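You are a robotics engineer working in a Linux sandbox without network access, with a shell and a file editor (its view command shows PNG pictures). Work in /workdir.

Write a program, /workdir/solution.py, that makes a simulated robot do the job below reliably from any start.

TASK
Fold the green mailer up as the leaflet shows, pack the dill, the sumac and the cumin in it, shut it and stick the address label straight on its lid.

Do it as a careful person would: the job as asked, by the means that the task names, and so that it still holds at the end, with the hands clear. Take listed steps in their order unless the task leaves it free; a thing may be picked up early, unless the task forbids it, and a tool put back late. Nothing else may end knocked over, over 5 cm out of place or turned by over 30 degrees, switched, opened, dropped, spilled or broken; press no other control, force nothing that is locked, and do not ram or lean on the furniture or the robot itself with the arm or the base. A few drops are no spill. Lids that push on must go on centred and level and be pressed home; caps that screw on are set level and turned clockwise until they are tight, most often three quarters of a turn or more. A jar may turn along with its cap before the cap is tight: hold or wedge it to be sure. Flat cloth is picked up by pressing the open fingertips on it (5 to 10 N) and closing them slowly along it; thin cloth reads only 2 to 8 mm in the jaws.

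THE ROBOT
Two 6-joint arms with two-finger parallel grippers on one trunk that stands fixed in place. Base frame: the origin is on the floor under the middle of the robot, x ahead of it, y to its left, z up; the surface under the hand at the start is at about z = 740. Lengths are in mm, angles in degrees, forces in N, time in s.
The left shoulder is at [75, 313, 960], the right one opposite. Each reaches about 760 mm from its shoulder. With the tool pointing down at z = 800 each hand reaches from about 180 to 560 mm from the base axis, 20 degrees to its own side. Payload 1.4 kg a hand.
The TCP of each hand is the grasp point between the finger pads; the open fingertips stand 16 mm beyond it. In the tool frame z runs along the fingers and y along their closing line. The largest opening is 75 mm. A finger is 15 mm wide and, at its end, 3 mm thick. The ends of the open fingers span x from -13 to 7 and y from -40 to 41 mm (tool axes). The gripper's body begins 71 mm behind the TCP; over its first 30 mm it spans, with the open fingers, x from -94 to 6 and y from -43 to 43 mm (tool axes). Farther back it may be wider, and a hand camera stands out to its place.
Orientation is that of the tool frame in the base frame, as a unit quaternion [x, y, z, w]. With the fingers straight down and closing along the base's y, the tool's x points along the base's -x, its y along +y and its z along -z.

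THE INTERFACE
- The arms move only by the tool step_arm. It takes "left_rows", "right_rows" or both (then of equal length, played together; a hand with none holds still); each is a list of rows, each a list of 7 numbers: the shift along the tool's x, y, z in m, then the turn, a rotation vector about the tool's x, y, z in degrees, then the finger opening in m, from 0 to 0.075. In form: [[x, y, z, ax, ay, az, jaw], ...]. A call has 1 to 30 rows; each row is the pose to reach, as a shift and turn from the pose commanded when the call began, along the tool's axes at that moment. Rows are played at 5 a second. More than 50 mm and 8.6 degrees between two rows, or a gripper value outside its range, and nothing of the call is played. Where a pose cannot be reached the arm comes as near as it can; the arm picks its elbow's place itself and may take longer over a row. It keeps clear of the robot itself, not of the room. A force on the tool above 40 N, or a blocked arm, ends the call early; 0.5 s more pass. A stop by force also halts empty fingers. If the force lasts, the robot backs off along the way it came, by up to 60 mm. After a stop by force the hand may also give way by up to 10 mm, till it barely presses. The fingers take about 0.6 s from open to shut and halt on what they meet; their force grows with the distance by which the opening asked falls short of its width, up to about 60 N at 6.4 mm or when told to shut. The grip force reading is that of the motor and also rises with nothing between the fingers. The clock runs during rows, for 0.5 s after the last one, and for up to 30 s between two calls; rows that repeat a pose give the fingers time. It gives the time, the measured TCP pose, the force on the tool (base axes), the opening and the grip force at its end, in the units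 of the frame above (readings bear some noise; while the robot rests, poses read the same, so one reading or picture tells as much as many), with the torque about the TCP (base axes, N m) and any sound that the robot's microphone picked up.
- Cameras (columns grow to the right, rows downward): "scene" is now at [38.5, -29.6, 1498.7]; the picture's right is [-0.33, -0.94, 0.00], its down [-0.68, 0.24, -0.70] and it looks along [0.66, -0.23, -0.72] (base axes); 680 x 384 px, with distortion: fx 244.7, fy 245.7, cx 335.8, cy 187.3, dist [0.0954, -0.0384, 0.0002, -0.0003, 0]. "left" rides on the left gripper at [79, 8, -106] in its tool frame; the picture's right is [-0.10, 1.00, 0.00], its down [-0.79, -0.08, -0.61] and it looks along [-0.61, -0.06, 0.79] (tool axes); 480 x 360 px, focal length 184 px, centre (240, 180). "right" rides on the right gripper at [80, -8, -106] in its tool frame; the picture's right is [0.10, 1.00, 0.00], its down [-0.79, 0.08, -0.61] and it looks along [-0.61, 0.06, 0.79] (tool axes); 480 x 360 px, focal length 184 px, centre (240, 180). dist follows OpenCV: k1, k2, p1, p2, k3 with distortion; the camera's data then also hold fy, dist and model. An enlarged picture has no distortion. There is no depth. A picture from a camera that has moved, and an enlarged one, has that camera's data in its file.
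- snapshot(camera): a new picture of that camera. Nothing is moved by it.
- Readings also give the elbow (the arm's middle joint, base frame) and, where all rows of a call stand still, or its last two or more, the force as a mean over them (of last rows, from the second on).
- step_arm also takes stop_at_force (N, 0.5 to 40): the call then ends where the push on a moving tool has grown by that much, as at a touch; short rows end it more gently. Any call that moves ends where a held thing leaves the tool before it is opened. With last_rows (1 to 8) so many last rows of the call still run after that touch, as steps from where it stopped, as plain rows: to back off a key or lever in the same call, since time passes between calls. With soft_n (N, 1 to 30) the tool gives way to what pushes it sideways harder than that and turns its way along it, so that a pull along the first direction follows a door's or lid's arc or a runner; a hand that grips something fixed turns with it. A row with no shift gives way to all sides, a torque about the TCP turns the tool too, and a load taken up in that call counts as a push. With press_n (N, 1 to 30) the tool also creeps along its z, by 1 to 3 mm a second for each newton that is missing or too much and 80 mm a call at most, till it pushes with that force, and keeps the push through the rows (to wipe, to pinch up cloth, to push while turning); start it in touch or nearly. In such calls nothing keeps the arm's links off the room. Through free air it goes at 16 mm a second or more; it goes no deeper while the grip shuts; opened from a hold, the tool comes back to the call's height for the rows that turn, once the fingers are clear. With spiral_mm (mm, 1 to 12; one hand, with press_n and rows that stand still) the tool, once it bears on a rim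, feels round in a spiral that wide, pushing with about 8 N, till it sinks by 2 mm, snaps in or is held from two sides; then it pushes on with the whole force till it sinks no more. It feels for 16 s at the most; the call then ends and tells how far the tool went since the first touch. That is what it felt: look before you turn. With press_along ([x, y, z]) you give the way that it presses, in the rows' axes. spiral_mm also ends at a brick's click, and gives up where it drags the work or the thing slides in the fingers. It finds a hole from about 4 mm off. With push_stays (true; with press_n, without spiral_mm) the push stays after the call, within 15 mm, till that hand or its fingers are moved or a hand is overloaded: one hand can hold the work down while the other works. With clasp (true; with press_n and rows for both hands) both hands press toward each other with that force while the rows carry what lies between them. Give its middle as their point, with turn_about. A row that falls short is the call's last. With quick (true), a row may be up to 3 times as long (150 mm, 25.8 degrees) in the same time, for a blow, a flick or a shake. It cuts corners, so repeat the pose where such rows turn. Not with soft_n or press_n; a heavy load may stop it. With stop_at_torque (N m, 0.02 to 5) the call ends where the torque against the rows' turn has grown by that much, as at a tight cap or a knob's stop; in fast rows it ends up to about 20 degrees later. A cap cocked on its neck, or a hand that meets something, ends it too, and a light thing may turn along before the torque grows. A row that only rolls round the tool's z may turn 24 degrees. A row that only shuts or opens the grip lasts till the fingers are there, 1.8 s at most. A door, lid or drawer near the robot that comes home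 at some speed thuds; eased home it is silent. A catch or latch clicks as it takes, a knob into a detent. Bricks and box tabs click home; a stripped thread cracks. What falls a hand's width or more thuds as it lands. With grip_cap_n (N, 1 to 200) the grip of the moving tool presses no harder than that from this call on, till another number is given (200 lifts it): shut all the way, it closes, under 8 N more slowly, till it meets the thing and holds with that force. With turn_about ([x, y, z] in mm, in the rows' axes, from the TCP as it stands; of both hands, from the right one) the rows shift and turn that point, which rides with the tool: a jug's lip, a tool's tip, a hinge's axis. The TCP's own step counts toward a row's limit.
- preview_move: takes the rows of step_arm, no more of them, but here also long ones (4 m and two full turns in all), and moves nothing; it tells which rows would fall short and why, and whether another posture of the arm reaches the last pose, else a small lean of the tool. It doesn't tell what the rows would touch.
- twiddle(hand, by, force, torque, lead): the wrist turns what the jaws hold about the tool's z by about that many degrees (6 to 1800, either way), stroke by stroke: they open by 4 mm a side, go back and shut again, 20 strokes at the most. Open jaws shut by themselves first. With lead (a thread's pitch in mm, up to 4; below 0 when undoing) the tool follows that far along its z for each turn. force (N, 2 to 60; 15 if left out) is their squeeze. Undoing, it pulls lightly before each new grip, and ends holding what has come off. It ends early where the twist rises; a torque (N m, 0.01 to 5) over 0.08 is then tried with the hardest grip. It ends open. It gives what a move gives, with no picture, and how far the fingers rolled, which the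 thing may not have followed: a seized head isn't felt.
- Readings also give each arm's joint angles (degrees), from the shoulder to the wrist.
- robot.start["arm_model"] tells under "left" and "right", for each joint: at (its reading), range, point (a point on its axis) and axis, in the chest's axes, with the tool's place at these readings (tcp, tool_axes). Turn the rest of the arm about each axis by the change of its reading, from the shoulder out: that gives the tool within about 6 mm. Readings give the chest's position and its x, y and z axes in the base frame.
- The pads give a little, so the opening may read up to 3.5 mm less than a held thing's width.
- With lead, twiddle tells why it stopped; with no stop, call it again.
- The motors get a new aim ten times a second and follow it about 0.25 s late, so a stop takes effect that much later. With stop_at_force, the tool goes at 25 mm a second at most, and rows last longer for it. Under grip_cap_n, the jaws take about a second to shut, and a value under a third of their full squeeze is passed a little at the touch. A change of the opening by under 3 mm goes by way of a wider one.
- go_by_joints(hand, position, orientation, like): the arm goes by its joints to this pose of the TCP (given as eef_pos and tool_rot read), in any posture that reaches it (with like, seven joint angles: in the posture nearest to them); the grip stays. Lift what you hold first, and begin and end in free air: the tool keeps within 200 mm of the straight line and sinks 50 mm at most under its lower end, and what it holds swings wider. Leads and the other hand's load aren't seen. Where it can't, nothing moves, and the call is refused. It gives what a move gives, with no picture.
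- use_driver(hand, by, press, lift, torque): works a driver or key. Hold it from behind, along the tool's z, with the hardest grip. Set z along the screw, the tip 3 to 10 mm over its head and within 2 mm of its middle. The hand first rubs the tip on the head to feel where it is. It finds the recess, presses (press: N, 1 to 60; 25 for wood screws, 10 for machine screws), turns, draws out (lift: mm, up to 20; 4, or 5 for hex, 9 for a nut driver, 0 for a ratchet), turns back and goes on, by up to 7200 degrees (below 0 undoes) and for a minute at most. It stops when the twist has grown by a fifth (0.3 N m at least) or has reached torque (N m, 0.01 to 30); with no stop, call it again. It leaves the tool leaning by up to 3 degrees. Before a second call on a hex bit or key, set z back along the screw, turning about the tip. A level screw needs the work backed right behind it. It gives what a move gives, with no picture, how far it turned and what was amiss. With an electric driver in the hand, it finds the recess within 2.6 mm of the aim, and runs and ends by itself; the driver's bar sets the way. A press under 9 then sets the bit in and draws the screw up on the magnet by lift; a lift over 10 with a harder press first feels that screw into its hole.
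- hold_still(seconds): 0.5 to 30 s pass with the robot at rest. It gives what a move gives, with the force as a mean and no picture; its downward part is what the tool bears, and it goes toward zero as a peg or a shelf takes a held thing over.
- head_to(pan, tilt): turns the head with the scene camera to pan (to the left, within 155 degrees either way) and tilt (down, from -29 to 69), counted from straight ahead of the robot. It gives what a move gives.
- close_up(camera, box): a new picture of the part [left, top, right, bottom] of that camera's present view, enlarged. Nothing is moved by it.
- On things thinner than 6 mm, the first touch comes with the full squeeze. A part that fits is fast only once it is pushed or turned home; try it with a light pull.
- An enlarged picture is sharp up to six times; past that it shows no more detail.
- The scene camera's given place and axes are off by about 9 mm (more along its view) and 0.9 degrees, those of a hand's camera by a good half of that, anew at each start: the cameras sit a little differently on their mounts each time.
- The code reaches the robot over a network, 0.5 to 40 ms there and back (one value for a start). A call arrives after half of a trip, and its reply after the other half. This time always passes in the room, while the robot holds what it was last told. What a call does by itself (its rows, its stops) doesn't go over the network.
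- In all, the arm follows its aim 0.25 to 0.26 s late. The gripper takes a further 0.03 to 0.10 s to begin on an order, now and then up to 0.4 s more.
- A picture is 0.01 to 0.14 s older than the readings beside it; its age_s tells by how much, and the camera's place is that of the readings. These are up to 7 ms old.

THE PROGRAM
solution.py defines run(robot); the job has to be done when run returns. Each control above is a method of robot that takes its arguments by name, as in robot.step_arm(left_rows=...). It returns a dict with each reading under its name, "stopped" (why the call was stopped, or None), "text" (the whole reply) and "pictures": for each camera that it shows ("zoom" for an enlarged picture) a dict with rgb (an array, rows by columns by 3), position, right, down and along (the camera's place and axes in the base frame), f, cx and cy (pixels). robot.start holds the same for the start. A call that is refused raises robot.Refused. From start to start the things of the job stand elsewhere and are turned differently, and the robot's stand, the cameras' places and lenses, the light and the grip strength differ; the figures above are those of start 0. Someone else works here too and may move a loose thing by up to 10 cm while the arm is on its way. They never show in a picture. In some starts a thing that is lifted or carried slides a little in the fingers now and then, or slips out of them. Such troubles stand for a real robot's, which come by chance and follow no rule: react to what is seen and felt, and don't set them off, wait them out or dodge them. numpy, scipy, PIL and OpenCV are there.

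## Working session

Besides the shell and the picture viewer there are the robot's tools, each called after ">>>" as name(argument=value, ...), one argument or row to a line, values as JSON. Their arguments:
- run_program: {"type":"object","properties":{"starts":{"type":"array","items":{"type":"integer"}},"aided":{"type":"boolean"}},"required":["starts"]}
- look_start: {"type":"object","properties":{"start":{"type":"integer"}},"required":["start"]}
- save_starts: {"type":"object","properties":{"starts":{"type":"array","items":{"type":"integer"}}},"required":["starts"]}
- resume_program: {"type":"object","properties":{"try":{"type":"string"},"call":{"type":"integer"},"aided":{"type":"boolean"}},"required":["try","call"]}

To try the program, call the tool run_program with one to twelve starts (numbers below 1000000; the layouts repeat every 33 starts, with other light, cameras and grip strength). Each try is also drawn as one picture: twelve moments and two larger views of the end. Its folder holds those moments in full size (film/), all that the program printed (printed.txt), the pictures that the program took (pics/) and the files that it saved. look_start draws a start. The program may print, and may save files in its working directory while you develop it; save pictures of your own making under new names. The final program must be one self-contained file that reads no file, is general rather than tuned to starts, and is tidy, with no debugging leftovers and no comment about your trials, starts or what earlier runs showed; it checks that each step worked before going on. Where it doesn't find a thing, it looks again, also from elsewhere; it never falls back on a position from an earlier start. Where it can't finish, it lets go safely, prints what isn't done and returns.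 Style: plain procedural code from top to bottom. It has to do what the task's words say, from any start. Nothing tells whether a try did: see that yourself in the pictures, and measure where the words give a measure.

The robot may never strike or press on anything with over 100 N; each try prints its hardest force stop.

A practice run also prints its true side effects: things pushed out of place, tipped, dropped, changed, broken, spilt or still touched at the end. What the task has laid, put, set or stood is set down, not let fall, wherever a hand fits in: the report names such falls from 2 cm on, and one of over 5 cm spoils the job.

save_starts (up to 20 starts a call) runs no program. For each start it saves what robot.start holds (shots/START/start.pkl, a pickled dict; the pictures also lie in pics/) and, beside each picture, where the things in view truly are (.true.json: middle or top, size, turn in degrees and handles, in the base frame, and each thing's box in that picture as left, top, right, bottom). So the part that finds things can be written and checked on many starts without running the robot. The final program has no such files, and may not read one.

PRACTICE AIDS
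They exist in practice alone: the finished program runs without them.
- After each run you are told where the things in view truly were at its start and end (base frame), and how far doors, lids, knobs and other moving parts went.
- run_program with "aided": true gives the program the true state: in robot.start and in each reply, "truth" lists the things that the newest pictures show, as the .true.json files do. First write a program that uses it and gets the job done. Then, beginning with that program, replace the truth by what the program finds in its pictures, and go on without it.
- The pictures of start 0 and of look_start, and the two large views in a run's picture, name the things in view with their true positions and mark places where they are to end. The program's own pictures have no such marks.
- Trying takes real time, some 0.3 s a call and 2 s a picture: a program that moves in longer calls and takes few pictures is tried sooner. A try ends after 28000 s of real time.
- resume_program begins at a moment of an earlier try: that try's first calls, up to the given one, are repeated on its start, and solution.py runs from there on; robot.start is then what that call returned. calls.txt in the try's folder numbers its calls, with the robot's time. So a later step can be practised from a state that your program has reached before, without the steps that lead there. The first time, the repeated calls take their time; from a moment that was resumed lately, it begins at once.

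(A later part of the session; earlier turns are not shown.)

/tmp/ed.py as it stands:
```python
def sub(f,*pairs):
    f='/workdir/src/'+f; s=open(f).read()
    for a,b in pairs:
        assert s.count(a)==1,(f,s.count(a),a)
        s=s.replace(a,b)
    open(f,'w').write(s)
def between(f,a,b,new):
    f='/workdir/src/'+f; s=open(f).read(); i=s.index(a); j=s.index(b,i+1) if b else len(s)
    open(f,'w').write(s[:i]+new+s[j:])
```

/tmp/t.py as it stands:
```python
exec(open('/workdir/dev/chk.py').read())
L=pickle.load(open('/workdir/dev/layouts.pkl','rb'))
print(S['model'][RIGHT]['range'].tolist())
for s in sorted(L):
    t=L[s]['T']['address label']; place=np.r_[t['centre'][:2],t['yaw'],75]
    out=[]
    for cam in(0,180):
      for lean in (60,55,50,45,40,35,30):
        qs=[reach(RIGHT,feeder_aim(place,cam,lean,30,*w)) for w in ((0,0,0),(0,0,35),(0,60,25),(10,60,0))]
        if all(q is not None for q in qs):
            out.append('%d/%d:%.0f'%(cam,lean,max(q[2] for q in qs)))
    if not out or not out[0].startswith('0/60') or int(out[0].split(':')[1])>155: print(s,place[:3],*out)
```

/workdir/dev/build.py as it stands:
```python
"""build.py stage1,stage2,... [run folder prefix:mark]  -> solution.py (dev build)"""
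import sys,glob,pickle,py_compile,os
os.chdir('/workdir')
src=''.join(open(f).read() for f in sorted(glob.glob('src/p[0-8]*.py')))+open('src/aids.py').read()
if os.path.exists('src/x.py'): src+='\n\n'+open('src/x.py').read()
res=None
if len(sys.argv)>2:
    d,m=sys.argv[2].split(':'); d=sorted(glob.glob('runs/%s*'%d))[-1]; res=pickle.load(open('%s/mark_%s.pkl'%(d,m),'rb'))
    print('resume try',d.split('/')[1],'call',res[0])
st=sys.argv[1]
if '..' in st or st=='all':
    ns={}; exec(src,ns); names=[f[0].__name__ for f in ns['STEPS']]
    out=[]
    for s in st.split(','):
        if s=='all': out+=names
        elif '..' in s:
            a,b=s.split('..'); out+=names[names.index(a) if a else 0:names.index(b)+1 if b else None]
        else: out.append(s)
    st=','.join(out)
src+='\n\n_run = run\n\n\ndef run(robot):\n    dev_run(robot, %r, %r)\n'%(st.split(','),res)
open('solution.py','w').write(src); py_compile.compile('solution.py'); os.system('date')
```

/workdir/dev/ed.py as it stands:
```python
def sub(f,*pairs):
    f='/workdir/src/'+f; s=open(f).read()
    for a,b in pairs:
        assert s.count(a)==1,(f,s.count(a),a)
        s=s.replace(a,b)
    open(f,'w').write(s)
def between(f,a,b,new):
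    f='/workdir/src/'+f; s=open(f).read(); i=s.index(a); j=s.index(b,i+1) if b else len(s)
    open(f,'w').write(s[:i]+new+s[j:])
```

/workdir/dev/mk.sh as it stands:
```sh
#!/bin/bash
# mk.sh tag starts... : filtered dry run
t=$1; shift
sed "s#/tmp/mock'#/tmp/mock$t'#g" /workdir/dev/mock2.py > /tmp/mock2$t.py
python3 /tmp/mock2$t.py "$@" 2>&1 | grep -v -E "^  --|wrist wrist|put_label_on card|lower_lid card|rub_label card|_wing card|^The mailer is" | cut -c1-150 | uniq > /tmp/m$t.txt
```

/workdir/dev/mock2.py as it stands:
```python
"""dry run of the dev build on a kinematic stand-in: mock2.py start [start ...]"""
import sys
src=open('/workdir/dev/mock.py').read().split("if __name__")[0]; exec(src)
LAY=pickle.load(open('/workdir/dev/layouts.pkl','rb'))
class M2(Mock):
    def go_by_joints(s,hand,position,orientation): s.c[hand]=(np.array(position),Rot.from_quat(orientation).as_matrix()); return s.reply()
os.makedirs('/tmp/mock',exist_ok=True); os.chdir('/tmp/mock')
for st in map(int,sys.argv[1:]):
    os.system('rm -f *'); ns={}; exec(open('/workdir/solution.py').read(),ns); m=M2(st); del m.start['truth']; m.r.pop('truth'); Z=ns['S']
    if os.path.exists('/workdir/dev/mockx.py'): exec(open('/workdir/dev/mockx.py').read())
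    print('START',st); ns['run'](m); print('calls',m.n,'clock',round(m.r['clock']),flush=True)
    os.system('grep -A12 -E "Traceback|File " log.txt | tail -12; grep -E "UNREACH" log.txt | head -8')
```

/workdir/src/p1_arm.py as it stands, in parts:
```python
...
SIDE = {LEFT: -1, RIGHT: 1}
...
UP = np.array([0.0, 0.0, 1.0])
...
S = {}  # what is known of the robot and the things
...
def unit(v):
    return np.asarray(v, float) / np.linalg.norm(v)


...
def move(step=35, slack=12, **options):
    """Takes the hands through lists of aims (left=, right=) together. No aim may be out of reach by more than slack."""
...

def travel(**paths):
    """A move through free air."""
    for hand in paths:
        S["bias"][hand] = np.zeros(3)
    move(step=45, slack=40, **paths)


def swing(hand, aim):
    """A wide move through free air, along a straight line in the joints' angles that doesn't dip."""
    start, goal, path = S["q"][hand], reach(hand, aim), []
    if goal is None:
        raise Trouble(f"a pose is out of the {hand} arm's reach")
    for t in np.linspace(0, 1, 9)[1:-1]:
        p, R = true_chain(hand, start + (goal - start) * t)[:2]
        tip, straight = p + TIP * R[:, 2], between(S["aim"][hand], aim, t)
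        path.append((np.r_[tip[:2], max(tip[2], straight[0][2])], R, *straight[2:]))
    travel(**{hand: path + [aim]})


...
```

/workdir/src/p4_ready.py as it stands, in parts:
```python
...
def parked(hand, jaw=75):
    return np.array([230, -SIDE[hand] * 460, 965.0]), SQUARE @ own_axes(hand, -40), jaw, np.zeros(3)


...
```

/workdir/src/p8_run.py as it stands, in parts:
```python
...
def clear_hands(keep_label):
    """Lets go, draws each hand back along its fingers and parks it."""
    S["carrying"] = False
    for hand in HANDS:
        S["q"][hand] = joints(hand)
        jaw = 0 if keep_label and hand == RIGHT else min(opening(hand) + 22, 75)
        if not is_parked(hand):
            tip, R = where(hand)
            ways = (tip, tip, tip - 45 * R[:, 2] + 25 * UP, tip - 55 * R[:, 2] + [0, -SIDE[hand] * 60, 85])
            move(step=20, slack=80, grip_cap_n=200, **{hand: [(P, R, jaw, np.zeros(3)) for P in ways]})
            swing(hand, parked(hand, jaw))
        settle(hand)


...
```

```bash
cd /workdir; cat > /tmp/e.py <<'EOF'
exec(open('dev/ed.py').read())
sub('p8_run.py',("""            ways = (tip, tip, tip - 45 * R[:, 2] + 25 * UP, tip - 55 * R[:, 2] + [0, -SIDE[hand] * 60, 85])
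            move(step=20, slack=80,""","""            home = unit((parked(hand)[0] - tip) * [1, 1, 0])
            ways = (tip, tip, tip - 45 * R[:, 2] + 25 * UP, tip - 55 * R[:, 2] + 70 * home + 85 * UP)
            move(step=20, slack=150,"""))
EOF
python3 /tmp/e.py; FAIL=raise_lid,crease_front,left_ears,pinch,fold_tuck,right_wing,shut dev/mk.sh b 27; cat /tmp/mb.txt | cut -c1-180 | head -60
```

```text
START 27
Trouble in raise_lid: the back crease stands at only 36 degrees.
Trouble in raise_lid: a pose is out of the left arm's reach.
Trouble in letting go: a pose is out of the left arm's reach.
Not done: raising the back wall, moving the mailer off the table's edge, raising the front wall, creasing the front wall, creasing the back wall, fold
calls 41 clock 103
UNREACH left [-200.6  169.5  155.2] [ -7.6  67.   35.1  86.   35.3 -13.5] 16.5
UNREACH left [-214.3  169.5  168.3] [ -9.1  73.8  16.7  86.   35.6 -15.6] 72.1
UNREACH left [-227.9  169.5  181.4] [-10.8  75.3  15.   86.   35.8 -16.5] 82.0
UNREACH left [-200.6  169.5  155.2] [ -7.6  67.   35.1  86.   35.3 -13.5] 16.5
UNREACH left [-214.3  169.5  168.3] [ -9.1  73.8  16.7  86.   35.6 -15.6] 72.1
UNREACH left [-227.9  169.5  181.4] [-10.8  75.3  15.   86.   35.8 -16.5] 82.0
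UNREACH left [-200.6  169.5  155.2] [ -7.6  67.   35.1  86.   35.3 -13.5] 16.5
UNREACH left [-214.3  169.5  168.3] [ -9.1  73.8  16.7  86.   35.6 -15.6] 72.1
```

```bash
cd /workdir; cat src/p6_pack.py src/p7_label.py
```

```text
# ---------------------------------------------------------------- packing

def tin_aim(P, heading, lean, jaw, lift=0, tilt=(0, 0, 0)):
    """The left hand on a tin that stands on the point P. It leans toward the heading, and tilts the tin with it."""
    R = turn(0, 0, heading) @ turn(*tilt)
    slant = np.linalg.norm(tilt)
    middle = P + (21 * sin(slant) + 11 * cos(slant) + lift) * UP
    return middle + R @ [(20 - lean) / 6, 0, (lean - 20) / 12 - 6], R @ grip_axes(0, lean), jaw, np.zeros(3)


def to_shoulder(P):
    """How far and at what heading the left shoulder lies from the point P."""
    way = (S["model"][LEFT]["point"][0] - P)[:2]
    return np.linalg.norm(way), np.degrees(np.arctan2(way[1], way[0]))


def tin_approach(name):
    """The most upright way to take a tin: the heading toward which the hand leans, and its lean. None if it is too far."""
    P, others = S["tins"][name], [Q for key, Q in S["tins"].items() if key != name]
    if in_mailer(P):
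        return S["box"][2] + 180, 20
    for lean in range(20, 51, 5):
        for heading in to_shoulder(P)[1] + np.array([-30, -15, 0, 15]):
            aim = tin_aim(P, heading, lean, 64)
            camera, q = aim[0] + aim[1] @ [88, 0, -134], reach(LEFT, aim)
            if q is not None and q[2] > 40 and all(np.linalg.norm(camera - Q) > 62 for Q in others):
                return heading, lean
    return None


def nearer(P):
    """A point from P toward the left shoulder, at which the hand is free to turn."""
    far, heading = to_shoulder(P)
    return P + max(far - 530, 0) * np.array([cos(heading), sin(heading), 0])


def fetch(name):
    """Draws a tin that stands too far off toward the robot, with the shut fingertips on its top."""
    far, heading = to_shoulder(S["tins"][name])
    toward = np.array([cos(heading), sin(heading), 0])
    top, R = S["tins"][name] + (TIN + 3) * UP - 4 * toward, turn(0, 0, heading) @ grip_axes(-90, 62)

    def aim(way, gap=0, push=0):
        return top + way * toward + gap * UP, R, 0, push * (0.3 * toward * (way > 0) - UP)

    way = max(far - 625, 30)
    swing(LEFT, aim(20, 90))
    move(step=20, left=[aim(0, 16)])
    trim(LEFT)
    move(step=4, left=[aim(0), aim(0, 0, 5)])
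    move(step=8, left=[aim(5, 0, 5), aim(way, 0, 5), aim(way), aim(way, 30)])
    swing(LEFT, parked(LEFT))
    S["tins"][name] = find_tin(name, S["tins"][name] + way * toward)


def over_mailer(x, y, lift, lean, jaw=0):
    return tin_aim(to_world([x, y, CARD]), S["box"][2] + 180, lean, jaw, lift, (-8, min(0, 26 - lean), 0))


def holds_tin():
    move(left=[changed(LEFT, jaw=0)] * 2)
    return 18 < opening(LEFT) < 48


def take_tin(name):
    """Grips a tin where the hand's camera shows it. Gives the tin's foot, and the hand's heading and lean."""
    for _ in range(2):
        if tin_approach(name) is None:
            fetch(name)
    P, way = S["tins"][name], tin_approach(name)
    if way is None:
        raise Trouble(f"the {name} is out of reach")
    if in_mailer(P):
        jaw, path = 58, [over_mailer(-170, -45, 90, 20, 58), over_mailer(to_box(P)[0], -20, 75, 20, 58), tin_aim(P, *way, 58, 55)]
    else:
        jaw, path = 66, [tin_aim(nearer(P), *way, 66, 90), tin_aim(P, *way, 66, 60), tin_aim(P, *way, 66, 32)]
    travel(left=path)
    trim(LEFT)
    seen, share = see_tin(hand_view(LEFT)[0], name, P, 40)
    note_tin(name, seen, share)
    if share > 0.3 and np.linalg.norm(seen - P) < 18:
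        P = seen
    elif not in_mailer(P):
        raise Trouble(f"the {name} is not where it was seen")
    move(step=12, left=[tin_aim(P, *way, jaw, 30), tin_aim(P, *way, jaw)])
    move(left=[tin_aim(P, *way, jaw) for jaw in (50, 42, 34)])
    if not holds_tin():
        raise Trouble(f"the hand missed the {name}")
    rq("tin", LEFT)
    return P, *way


def pack_tin(name, slot):
    """Sets a tin down at that X in the mailer. If the way there is barred, it goes back where it stood."""
    P, heading, lean = take_tin(name)
    grip = S["aim"][LEFT]
    way_in = [raised(grip, 38), tin_aim(nearer(P), heading, lean, 0, 38)]
    way_in += [over_mailer(x, y, lift, lean) for x, y, lift in ((-200, -45, 44), (-150, -45, 70), (slot, -20, 70))]
    try:
        S["carrying"] = True
        move(step=30, left=([raised(grip, 30)] if in_mailer(P) else way_in) + [over_mailer(slot, 3, 35 if in_mailer(P) else 56, lean)])
        trim(LEFT)
        move(step=14, left=[over_mailer(slot, 3, 8, lean)])
        move(step=3, left=[over_mailer(slot, 3, 0, lean)])
    except Trouble:
        S["carrying"] = False
        if holds_tin():
            move(step=25, left=[raised(S["aim"][LEFT], 60), raised(grip, 90), raised(grip, 10), grip])
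        raise
    S["carrying"] = False
    rq("set", LEFT)
    move(left=[over_mailer(slot, 3, 0, lean, jaw) for jaw in (38, 45, 52, 52)])
    move(step=30, left=[over_mailer(x, y, lift, lean, 52) for x, y, lift in ((slot, -2, 60), (slot, -20, 72), (-170, -45, 90))])
    locate()
    S["tins"][name] = find_tin(name, to_world([slot, 3, CARD]))
    S["packed"].add(name)


def in_slot(name, slot):
    return name in S["packed"] and (np.abs(to_box(S["tins"][name])[:2] - [slot, 3]) < [10, 19]).all()


def pack():
    """Packs the tins in a row, from right to left. One that has to be drawn nearer first comes last."""
    S["tins"] = {name: find_tin(name, P) for name, P in S["tins"].items()}
    S.setdefault("order", sorted(TINS, key=lambda name: tin_approach(name) is None))
    for name, slot in zip(S["order"], (48, 0, -48)):
        if not in_slot(name, slot):
            pack_tin(name, slot)
        if not in_slot(name, slot):
            raise Trouble(f"the {name} is not in its place in the mailer")


# ---------------------------------------------------------------- shutting

def lid_aim(hand, x, h, ahead, lean, jaw, push=(0, 0, 0)):
    """A hand from the side with its fingers flat to the lid, h above the lid's crease and ahead of its plane."""
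    R = panel(S["fold"], "lid")[1] @ turn(-90, 0, 0)
    P = on(S["fold"], "lid", [SIDE[hand] * x, 99 + h, CARD / 2 + ahead])
    return pose(P, R @ own_axes(hand, 0, lean), jaw, push)


def beside(hand):
    return pose([SIDE[hand] * 180, -20, 115], own_axes(hand, -15, 35, -5), 40)


def tuck_aim(angle, push=0, gap=0, x=-15):
    fold, Q = dict(S["fold"], tuck=angle), own_axes(RIGHT, 0, 24, np.interp(angle, [0, 40, 80, 126], [-10, 4, 0, -12]))
    flex = np.interp(angle, [0, 12, 55, 85], [0, 8, 7, 0])
    return touching(on(fold, "tuck", [x, 226, -gap]) - [0, flex, 0], panel(fold, "tuck")[1][:, 2], Q, push)


def bend(hand, aim_at, reached, peak, push, braced):
    """Pushes a flap round its crease bit by bit, as hard as it takes, and gives the angle that it got to.

    A braced other hand pushes back as hard.
    """
    holder, angles, steer, stuck = other(hand), np.arange(0, peak + 30, 2), np.zeros(3), 0
    held = S["aim"][holder]
    p0, R0 = held[:2]
    path = np.array([aim_at(angle)[0] for angle in angles])
    for _ in range(20):
        p, R = where(holder)
        goal = min(reached + np.interp(reached, [20, 60], [14, 22]), peak + 6)
        aim = aim_at(goal)
        load = aim_at(reached - np.interp(reached, [20, 60], [8, -6]), push * np.interp(reached, [35, 75], [1, 0.45]))[3] + steer
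        paths = {hand: [(p + R @ R0.T @ (aim[0] - p0), *aim[1:3], load)] * 2}
        if braced:
            paths[holder] = [(*held[:3], held[3] - load * [1, 1, 0])]
        move(step=8, **paths)
        p, R = where(holder)
        errors = path - p0 - R0 @ R.T @ (where(hand)[0] - p)
        k = np.linalg.norm(errors, axis=1).argmin()
        reached, stuck = angles[k], stuck + 1 if angles[k] < reached + 3 and push > 7 else 0
        rq("bend %d %.1f %s" % (reached, push, fmt(steer, 1)), *HANDS); peek((0, 30, 110), 130)
        if reached >= peak - 2 or stuck > 3:
            break
        push = np.clip(push + 0.1 * (goal - reached - 3), 0, 12)
        steer = np.clip(0.8 * steer + 0.15 * errors[k], -3, 3) * braced
    return reached


def fold_tuck():
    """The left hand holds the lid by its edge while the right bends the tuck flap over."""
    approach(left=[lid_aim(LEFT, 170, 70, 0, 60, 40), lid_aim(LEFT, 145, 56, 0, 66, 40)])
    move(step=20, left=[lid_aim(LEFT, 64, 32, 0, 68, 40)])
    trim(LEFT)
    move(left=[lid_aim(LEFT, 64, 32, 0, 68, jaw) for jaw in (20, 8, 0, 0)])
    need_card(LEFT)
    locate()
    rest, start = dict(S["fold"]), max(S["fold"]["tuck"] - 4, 0)
    S["fold"].update(back=90, lid=10)
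    held = lid_aim(LEFT, 64, 32, 0, 68, 0, -4 * UP)
    move(step=45, left=[held], right=[tuck_aim(start, gap=18, x=150)])
    move(step=25, right=[tuck_aim(start, gap=18), tuck_aim(start, gap=12)])
    trim(RIGHT)
    rq("lid held", *HANDS); peek((0, 30, 120), 130)
    peak = bend(RIGHT, tuck_aim, start, 126, 6, True)
    wait(2)
    peek((0, 30, 120), 130)
    low = 0.55 * peak - 9
    move(step=15, right=[tuck_aim(a) for a in np.linspace(peak, low, 4)] + [tuck_aim(low, gap=15)], left=[held])
    S["fold"] = rest
    move(step=30, right=[changed(RIGHT, d) for d in ([60, -10, 40], [170, -40, 0])], left=[held, lid_aim(LEFT, 64, 32, 0, 68, 0)])
    move(step=30, left=[changed(LEFT, jaw=40), changed(LEFT, [-85, 0, 25], jaw=40), beside(LEFT)])
    locate({"tuck": low + 10})
    rq("let", *HANDS); peek((0, 30, 100), 130)
    need("tuck", 60)


def wing_aim(hand, angle, push=0, gap=0):
    """The front finger on the outside of a wing that stands at angle, the rear finger behind the lid."""
    x = 81.7 + 32 * cos(angle) + (1.4 + gap) * sin(angle) + np.interp(angle, [0, 60, 120, 150], [0, 3.5, 3.5, 0])
    front = 32 * sin(angle) - (1.4 + gap) * cos(angle) + np.interp(angle, [0, 15, 50, 80, 100], [-3, 7, 7, 0, 0])
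    jaw = front + np.interp(angle, [100, 125], [9, 1.4]) if angle > 100 else 41
    load = push * np.array([-SIDE[hand] * sin(angle), -max(cos(angle), 0), 0])
    return lid_aim(hand, x, np.interp(angle, [60, 130], [46, 38]), front - jaw / 2, np.interp(angle, [0, 60, 130], [52, 58, 69]), jaw, load)


def fold_wing(hand):
    """The other hand holds the front wall while this one bends its side's wing in and pinches it flat to the lid."""
    holder, name, peak = other(hand), f"{hand} wing", 148
    start = max(S["fold"][name] - 5, 0)
    hold_front(holder, 91, 25, 33)
    slide(holder, berth(400, 140, 305 if hand == RIGHT else 150), 10)
    behind = wing_aim(hand, start, gap=14)
    out = to_world([SIDE[hand] * 45, 0, 12]) - to_world([0, 0, 0])
    travel(**{hand: [lid_aim(hand, 185, 70, 50, 48, 41), (behind[0] + out, *behind[1:]), behind]})
    trim(hand)
    rq("behind", *HANDS)
    bend(hand, lambda angle, push=0: wing_aim(hand, angle, push), start, 72, 3, False)
    for part in np.split(np.linspace(76, peak, 9), 3):
        move(step=8, **{hand: [wing_aim(hand, a, np.interp(a, [100, 140], [1.5, 1])) for a in part]})
        rq("wing", *HANDS); peek((SIDE[hand] * 60, 40, 100), 90)
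    wait(3)
    peek((SIDE[hand] * 60, 40, 100), 90)
    move(step=20, **{hand: [wing_aim(hand, a) for a in (120, 95, 75)]})
    move(step=30, **{hand: [changed(hand, [SIDE[hand] * 55, 0, 30]), beside(hand)]})
    let_go(holder)
    locate({name: 86})
    rq("let", *HANDS); peek((0, 50, 100), 130)
    need(name, 70)


def right_wing():
    fold_wing(RIGHT)


def left_wing():
    fold_wing(LEFT)


def ridge_aim(angle, load=1, gap=0):
    """The flat of the right fingers on the lid's top edge, with the lid at that angle from upright."""
    P = on({"back": 90, "lid": angle}, "lid", [10, 188, CARD / 2]) + [-25, -3, 2 + gap]
    down = np.interp(angle, [12, 20, 30, 40, 50, 65], [10, 9, 7, 5, 3.5, 2.5])
    return fingertip(P, own_axes(RIGHT, -90, 58, 0), load * np.array([0, -np.interp(angle, [10, 25], [1.5, 0]), -down]))


def lid_angle():
    return S["fold"]["lid"] + S["fold"]["back"] - 90


def lower_lid():
    """Bends the lid down by its top edge, so that it stays half shut."""
    start, peak = lid_angle(), 78
    approach(right=[raised(beside(RIGHT), 60), ridge_aim(start, 0, 55)])
    move(step=15, right=[ridge_aim(start, 0, 14)])
    trim(RIGHT)
    move(step=4, right=[ridge_aim(start, 0), ridge_aim(start, 0.5), ridge_aim(start)])
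    rq("ready", RIGHT); peek((0, 20, 90), 130)
    move(step=6, right=[ridge_aim(a) for a in np.linspace(start, peak, 14)])
    wait(3)
    rq("lid", RIGHT); peek((0, 0, 80), 120)
    move(step=12, right=[ridge_aim(a, 0) for a in (peak, 60, 40)] + [ridge_aim(40, 0, 15)])
    travel(right=[changed(RIGHT, [120, -30, 10])])
    locate({"lid": 44, "tuck": S["fold"]["tuck"]})
    rq("let", RIGHT); peek((0, 0, 80), 120)
    need("lid", 35)


def backstop(push=0, gap=0, lift=0):
    """The edges of the open left fingers against the back wall."""
    return pose([0, 53 + gap, 30 + lift], own_axes(LEFT, -90, 28, 0), 60, [0, -push, 0])


def steer_aim(lid, tuck, gap=0, x=5):
    """The right hand's front finger on the tuck flap, pushing as hard as that springs back; its rear finger is over the lid."""
    fold, jaw = {"back": 90, "lid": lid, "tuck": tuck}, 44
    P = on(fold, "tuck", [x, 188 + np.interp(lid, [52, 70], [33, 27]), -gap])
    normal, Q = panel(fold, "tuck")[1][:, 2], own_axes(RIGHT, 0, 50, -25)
    push = 0.075 * (tuck - S["fold"]["tuck"]) * normal + np.interp(lid, [52, 70], [0, 2.5]) * panel(fold, "lid")[1][:, 2]
    tip, R = touching(P, normal, Q)[:2]
    return tip + (jaw / 2 + 3) * frame(S["box"])[1] @ [0, cos(25), sin(25)], R, jaw, frame(S["box"])[1] @ push


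def home_aim(gap=0, push=0):
    """Both right fingertips on the shut lid."""
    return pose([5, -21, LID + 5 + gap], own_axes(RIGHT, 0, 50, 0), 36, -push * UP)


def shut():
    """With the left hand behind the mailer, the right pushes the tuck flap in behind the front wall and the lid home."""
    lid, tuck = lid_angle(), S["fold"]["tuck"]
    if lid > 85:
        return
    approach(left=[raised(beside(LEFT), 50), backstop(0, 20, 90), backstop(0, 14, 20)], right=[steer_aim(lid, tuck, 22, 60), steer_aim(lid, tuck, 12)])
    move(step=8, left=[backstop(0, 2)])
    trim(LEFT)
    trim(RIGHT)
    rq("ready", *HANDS); peek((0, 0, 70), 110)
    more, half, away = {hand: np.zeros(3) for hand in HANDS}, np.clip(51, lid + 2, lid + 9), frame(S["box"])[1][:, 1]
    way = [(half, t) for t in np.linspace(tuck + 10, 116, 5)] + [(max(a, half), t) for a, t in ((52, 118), (58, 118), (64, 118), (71, 116))]
    for lid_goal, tuck_goal in way:
        aims = {RIGHT: steer_aim(lid_goal, tuck_goal)}
        aims[LEFT] = backstop(max(0, aims[RIGHT][3] @ away - 0.7))
        move(step=5, **{hand: [(*aim[:3], aim[3] + more[hand])] * 2 for hand, aim in aims.items()})
        rq("steer %s" % fmt(more[RIGHT], 1), *HANDS); peek((0, 0, 70), 110)
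        for hand, aim in aims.items():
            more[hand] = np.clip(more[hand] + 0.17 * (aim[0] - where(hand)[0]), -3, 3)
    move(step=4, left=[backstop(0, 3)], right=[changed(RIGHT, [0, -7, 0], push=(0, -1, -3)), pose([5, -26, LID + 7], own_axes(RIGHT, 0, 50, -3), 44, -5 * UP)])
    rq("down", *HANDS); peek((0, 0, 70), 110)
    move(step=25, left=[backstop(0, 14, 20), backstop(0, 20, 90), raised(beside(LEFT), 50)])
    move(step=4, right=[home_aim(0, 9)])
    wait(5)
    rq("home", RIGHT); peek((0, 0, 70), 110)
    move(step=20, right=[home_aim(), home_aim(40), beside(RIGHT)])
    wait(2)
    locate({"lid": 91, "tuck": 88})
    rq("free", RIGHT); peek((0, 0, 60), 110); log(true_angles())
    need("lid", 85)


# ---------------------------------------------------------------- the label

SPOT = np.array([19.0, 2.0])  # where the leaflet shows the label's middle
FREE = 61.0  # so much of the label stands out of the pinch


def feeder_aim(place, camera, lean, jaw, y=0, z=0, back=0):
    """The right hand at the label's free end, with its pads aimed at the feeder's lip."""
    Q = grip_axes(camera, 0, -lean)
    return pose(np.array([0, y - 14, place[3] + z]) - (8 + back) * Q[:, 2], Q, jaw, place=place)


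def label_approach(place):
    """The camera's side and the flattest lean with which the right hand gets at the label's free end."""
    for camera, lean in [(0, 60), (0, 55), (0, 50), (180, 60), (180, 55), (180, 50), (0, 45), (180, 45), (0, 40), (180, 40)]:
        ways = [feeder_aim(place, camera, lean, 30, *way) for way in ((0, 0, 0), (0, 0, 35), (0, 60, 25), (10, 60, 0))]
        if all(q is not None and q[2] < 168 for q in (reach(RIGHT, aim) for aim in ways)):
            return camera, lean
    raise Trouble("the label is out of reach")


def turn_mailer():
    """Turns the mailer toward the right hand, for when that has to take the label with its wrist turned over."""
    Q = own_axes(RIGHT, 0, 30, -20)
    for _ in range(4):
        short = -70 - S["box"][2]
        if short < 5:
            return
        start, end = (fingertip([70, y - 54, 22], Q) for y in (-12, 120 * sin(short)))
        travel(right=[raised(start, 80), start])
        move(step=8, right=[end, end])
        travel(right=[changed(RIGHT, d) for d in ([0, -15, 0], [0, -15, 70], [110, -15, 80])])
        locate()
        log("turned", S["box"])
    raise Trouble("the mailer would not turn")


def take_label():
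    """Pinches the label's free end and peels it off the feeder."""
    travel(left=[parked(LEFT)], right=[parked(RIGHT)])
    place = find_label()
    camera, lean = label_approach(place)
    if camera:
        turn_mailer()
    wide = 14 + 42 * cos(lean)
    log("label", place, camera, lean)

    def aim(*way):
        return feeder_aim(place, camera, lean, *way)

    swing(RIGHT, aim(wide, 0, 60, 25))
    for back, reaches in ((35, (24, 14, 8, 4, 2)), (18, (10, 5, 3))):
        move(step=15, right=[aim(wide, 0, 0, back)] * 2)
        cam = hand_view(RIGHT)[0]
        place, agree = fit_rim(cam, paper(cam, to_world(place[3] * UP, place), 3), label_rim, place, [8, 8, 4, 8], reaches)
        log("seen", place, agree)
    if agree < 0.4:
        raise Trouble("the label is not where it was seen")
    move(step=6, right=[aim(wide, 0, 0, 14), aim(wide)])
    trim(RIGHT)
    move(right=[aim(jaw) for jaw in (20, 12, 6, 0, 0, 0)])
    rq("pinched", RIGHT); lpeek(place)
    S["label"], S["camera side"] = "hand", camera
    move(step=5, right=[aim(0, 6, 14), aim(0, 15, 40), aim(0, 10, 60)])
    rq("peeled", RIGHT); lpeek(place)


def laying_aim(grip, slope, gap=0, jaw=0, out=0):
    """The right hand holding the label so that its far end is on its spot and it rises at that slope."""
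    camera, lean, (x, y, yaw) = grip
    Q = turn(0, 0, yaw)
    return pose([SPOT[0] + x, SPOT[1] + 35 + y, LID + gap] + Q @ [0, -FREE * cos(slope) - out, FREE * sin(slope)], Q @ grip_axes(camera, 0, -lean), jaw)


def presser(hand, x, y, gap=0, push=0):
    return fingertip([x, y, LID + gap], own_axes(hand, *((0, 42, 0) if hand == LEFT else (-90, 25, -10))), -push * UP)


def label_in_hand(camera):
    """Shows the label to the head. Gives by how much its far end and its heading are off, as (x, y, yaw)."""
    views = [(yaw, lean) for yaw in ((35, 55) if camera else (60, 48, 36)) for lean in (62, 52)]
    aims = [(laying_aim((camera, lean, (10, -15, yaw)), 90 - lean, 35), lean) for yaw, lean in views]
    for aim, lean in [view for view in aims if reach(RIGHT, view[0]) is not None][:3]:
        swing(RIGHT, aim)
        tip, R = where(RIGHT)
        axes = R @ grip_axes(camera, 0, -lean).T @ turn(lean - 90, 0, 0)

        def rim(x):
            (P, N), Q = rectangle(50, 70), axes @ turn(x[3], 0, 0) @ turn(0, 0, x[2])
            return tip + (P + [x[0], x[1] + FREE - 35, 0]) @ Q.T, N @ Q.T

        middle = tip + axes @ [0, FREE - 35, 0]
        zoom = scene_zoom(middle, 70)
        x, agree = fit_rim(zoom, paper(zoom, middle, 3), rim, [0, 0, 0, -3], [6, 6, 8, 3], (24, 12, 5, 3))
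        log("in hand", x, agree); log_label()
        if agree > 0.35:
            return np.array([x[0] - FREE * sin(x[2]), x[1], x[2]])
    return None


def laying_lean(camera):
    """The flattest lean with which the right hand can lay the label."""
    for lean in range(60, 29, -5):
        aims = [laying_aim((camera, lean, np.zeros(3)), 7, gap, 7, out) for gap, out in ((0, 28), (70, 0))]
        if all(reach(RIGHT, aim) is not None for aim in aims):
            return lean
    raise Trouble("the lid is out of reach")


def lay_label():
    """Lays the label on the lid from its far end on. The left hand holds it there while the right lets go."""
    camera, (x, y) = S["camera side"], SPOT
    error = label_in_hand(camera)
    if error is None:
        if see_label(S["feeder"], 16)[1] > 0.5:
            S["label"] = "feeder"
            raise Trouble("the label stayed on its feeder")
        print("The label does not show in the hand; it is laid as it was gripped.")
        error = np.zeros(3)
    locate()
    lean = laying_lean(camera)
    grip, slope = (camera, lean, -error), 90 - lean
    log("grip", grip)
    swing(RIGHT, laying_aim(grip, slope, 35))
    move(step=8, right=[laying_aim(grip, slope, 10)])
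    trim(RIGHT)
    lpeek()
    S["label"] = "lid"
    move(step=4, right=[laying_aim(grip, a) for a in np.linspace(slope, 7, 3)])
    rq("laid", RIGHT); lpeek()
    travel(left=[presser(LEFT, x - 90, 20, 50), presser(LEFT, x, y + 18, 14)])
    move(step=5, left=[presser(LEFT, x, y + 18), presser(LEFT, x, y + 18, 0, 6)])
    rq("pinned", *HANDS); lpeek()
    move(right=[laying_aim(grip, 7, 3, 7)] * 3)
    move(step=4, right=[laying_aim(grip, 7, 3, 7, 25)])
    rq("drawn", *HANDS); lpeek()
    move(step=15, left=[presser(LEFT, x, y + 18), presser(LEFT, x - 50, y + 18, 30)])
    travel(right=[pose([side, -50, LID + z], grip_axes(camera, 0, -slant), 7) for side, z, slant in ((22, 35, lean - 12), (100, 65, 22))])


def put_label_on():
    if S["label"] == "feeder":
        take_label()
    if S["label"] == "hand":
        lay_label()


def rub_label():
    """Rubs the label down from its middle outward, and checks that it lies straight on the shut lid."""
    x, y = SPOT
    swing(RIGHT, presser(RIGHT, 130, 0, 50))
    locate()
    travel(left=[presser(LEFT, x - 40, y, 30)])
    move(step=10, right=[presser(RIGHT, 74, 0, 12), presser(RIGHT, 74, 0), presser(RIGHT, 74, 0, 0, 10)])
    for dx in (0, -17, 17):
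        for end in (-31, 31):
            ways = ((0, 10, 0), (0, 0, 0), (0, 0, 4), (end, 0, 4), (end, 10, 0))
            move(step=10, left=[presser(LEFT, x + dx, y + dy, gap, push) for dy, gap, push in ways])
    travel(left=[presser(LEFT, -60, 0, 50), parked(LEFT)], right=[presser(RIGHT, 74, 0), presser(RIGHT, 110, 0, 50), parked(RIGHT)])
    locate()
    need("lid", 85)
    place, agree = see_label([*to_world([x, y, 0])[:2], S["box"][2], LID], 24)
    log("final", to_box(to_world([0, 0, 0], place)), place[2] - S["box"][2], agree); log_label(); log(true_angles())
    if agree < 0.5 or abs(place[2] - S["box"][2]) > 6:
        raise Trouble("the label does not lie straight on the lid")
```

```bash
cd /workdir; cat dev/mk.sh; grep -n "slack=" solution.py | head; python3 dev/build.py all; FAIL=raise_lid,crease_front,left_ears,pinch,fold_tuck,right_wing,shut dev/mk.sh b 27; cat /tmp/mb.txt | cut -c1-180 | head -40
```

```text
#!/bin/bash
# mk.sh tag starts... : filtered dry run
t=$1; shift
sed "s#/tmp/mock'#/tmp/mock$t'#g" /workdir/dev/mock2.py > /tmp/mock2$t.py
python3 /tmp/mock2$t.py "$@" 2>&1 | grep -v -E "^  --|wrist wrist|put_label_on card|lower_lid card|rub_label card|_wing card|^The mailer is" | cut -c1-150 | uniq > /tmp/m$t.txt
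222:def command(hand, aim, slack=12):
262:def move(step=35, slack=12, **options):
302:    move(step=45, slack=40, **paths)
2167:            move(step=20, slack=80, grip_cap_n=200, **{hand: [(P, R, jaw, np.zeros(3)) for P in ways]})
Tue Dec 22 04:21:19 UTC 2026
START 27
Trouble in raise_lid: the back crease stands at only 36 degrees.
Trouble in raise_lid: a pose is out of the left arm's reach.
Trouble in letting go: a pose is out of the left arm's reach.
Not done: raising the back wall, moving the mailer off the table's edge, raising the front wall, creasing the front wall, creasing the back wall, fold
calls 42 clock 106
UNREACH left [-206.7  153.5  163.9] [ -8.5  60.5  45.9  86.   35.5 -15.1] 4.0
UNREACH left [-216.6  145.5  174.9] [ -9.8  58.7  46.9  86.   35.8 -17.3] 15.1
UNREACH left [-226.4  137.5  185.8] [-11.2  57.2  47.1  86.   36.2 -19.5] 28.1
UNREACH left [-236.3  129.5  196.8] [-12.6  56.1  46.6  86.   36.6 -21.7] 43.3
UNREACH left [-246.1  121.5  207.7] [-14.   55.3  45.   86.   37.1 -23.9] 61.4
UNREACH left [-256.6  127.1  208.2] [-14.6  53.6  45.7  86.   38.9 -25.5] 49.9
UNREACH left [-250.3  135.3  203.3] [-14.   55.3  44.9  86.   37.3 -24. ] 43.1
UNREACH left [-254.6  149.1  198.9] [-14.   55.2  44.9  86.   37.5 -24.2] 24.5
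```

```bash
cd /workdir; cat > /tmp/e.py <<'EOF'
exec(open('dev/ed.py').read())
sub('p1_arm.py',("""def travel(**paths):
    \"\"\"A move through free air.\"\"\"
    for hand in paths:
        S["bias"][hand] = np.zeros(3)
    move(step=45, slack=40, **paths)""","""def travel(slack=40, **paths):
    \"\"\"A move through free air.\"\"\"
    for hand in paths:
        S["bias"][hand] = np.zeros(3)
    move(step=45, slack=slack, **paths)"""),
("    travel(**{hand: path + [aim]})","    travel(150, **{hand: path + [aim]})"))
EOF
python3 /tmp/e.py; python3 dev/build.py all; FAIL=raise_lid,crease_front,left_ears,pinch,fold_tuck,right_wing,shut dev/mk.sh b 27; cat /tmp/mb.txt | cut -c1-180 | grep -v UNREACH | head -40
```

```text
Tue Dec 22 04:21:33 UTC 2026
START 27
Trouble in raise_lid: the back crease stands at only 36 degrees.
calls 42 clock 106
Traceback (most recent call last):
  File "<string>", line 2335, in dev_run
  File "<string>", line 2192, in run
  File "<string>", line 2178, in attempt
  File "<string>", line 2169, in clear_hands
  File "<string>", line 314, in swing
TypeError: travel() takes 0 positional arguments but 1 was given
```

```bash
cd /workdir; grep -n "travel" dev/mock2.py | head; cat > /tmp/e.py <<'EOF'
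exec(open('dev/ed.py').read())
sub('p1_arm.py',("    travel(150, **{hand: path + [aim]})","    travel(slack=150, **{hand: path + [aim]})"))
EOF
python3 /tmp/e.py
```

```text
(no output)
```

```bash
cd /workdir; cat dev/mock2.py | head -150; grep -n "def travel\|travel *=" solution.py dev/*.py
```

```text
"""dry run of the dev build on a kinematic stand-in: mock2.py start [start ...]"""
import sys
src=open('/workdir/dev/mock.py').read().split("if __name__")[0]; exec(src)
LAY=pickle.load(open('/workdir/dev/layouts.pkl','rb'))
class M2(Mock):
    def go_by_joints(s,hand,position,orientation): s.c[hand]=(np.array(position),Rot.from_quat(orientation).as_matrix()); return s.reply()
os.makedirs('/tmp/mock',exist_ok=True); os.chdir('/tmp/mock')
for st in map(int,sys.argv[1:]):
    os.system('rm -f *'); ns={}; exec(open('/workdir/solution.py').read(),ns); m=M2(st); del m.start['truth']; m.r.pop('truth'); Z=ns['S']
    if os.path.exists('/workdir/dev/mockx.py'): exec(open('/workdir/dev/mockx.py').read())
    print('START',st); ns['run'](m); print('calls',m.n,'clock',round(m.r['clock']),flush=True)
    os.system('grep -A12 -E "Traceback|File " log.txt | tail -12; grep -E "UNREACH" log.txt | head -8')
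solution.py:298:def travel(slack=40, **paths):
dev/mockx.py:26:_travel=ns['travel']; _step=m.step_arm; SHORT={v:k for k,v in ns['LONG'].items()}
dev/mockx.py:27:def travel(**p):
```

```bash
cd /workdir; sed -n 22,40p dev/mockx.py
```

```text
def pinch(*a,f=ns['pinch_side'],n=[0]):
    f(*a); n[0]+=1
    if 'pinch' not in FAIL or n[0]%5==0: Z['clicks']+=1
ns['pinch_side']=pinch
_travel=ns['travel']; _step=m.step_arm; SHORT={v:k for k,v in ns['LONG'].items()}
def travel(**p):
    m.free=list(p); _travel(**p); m.free=None
m.free=None; ns['travel']=travel
def card(h,p,R,j):
    B=ns['frame'](Z['box'])[1]
    D=[d for d in dists({SHORT[k]:v for k,v in Z['fold'].items() if k!='base'},{h[0].upper():(ns['to_box'](p+16*R[:,2]),B.T@R,j)},3) if d[2]!='table']
    return D[0] if D else None
m.card=card

import geo as _g
_HPTS={k:np.vstack([a+np.linspace(0,1,4)[:,None]*(b-a) for _,F in _g.FACES['L'+k] for a,b in zip(F,np.roll(F,1,0))]) for k in _g.HP}
def obst(h,p,R,j,q):
    lb=find_label(); out=[]
    pts=[(k,p+R[:,1]*j/2*({'p':1,'m':-1}[k[-1]] if k[:3] in('tip','fin') else 0)+V@R.T,0) for k,V in _HPTS.items()]
```

```bash
cd /workdir; sed -i 's/^def travel(\*\*p):/def travel(slack=40,**p):/; s/m.free=list(p); _travel(\*\*p)/m.free=list(p); _travel(slack,**p)/' dev/mockx.py;  python3 dev/build.py all; FAIL=raise_lid,crease_front,left_ears,pinch,fold_tuck,right_wing,shut dev/mk.sh b 27; cat /tmp/mb.txt | cut -c1-180 | grep -v UNREACH | head -40
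```

```text
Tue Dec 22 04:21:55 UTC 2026
START 27
Trouble in raise_lid: the back crease stands at only 36 degrees.
Trouble in crease_front: the front crease stands at only 62 degrees.
Trouble in left_ears: the left back ear crease stands at only 67 degrees.
Trouble in left_side: the left side did not click.
call 182 left_side right body 9 camc row 7
Trouble in right_side: the right side did not click.
Trouble in fold_tuck: the tuck crease stands at only 52 degrees.
Trouble in right_wing: the right wing crease stands at only 62 degrees.
call 363 right_wing OBST 9 cam feeder row 13/15
Trouble in shut: the lid crease stands at only 77 degrees.
call 413 shut card (-6.5, 'Rtipm', 'tuck') row 11/27
calls 454 clock 1039
```

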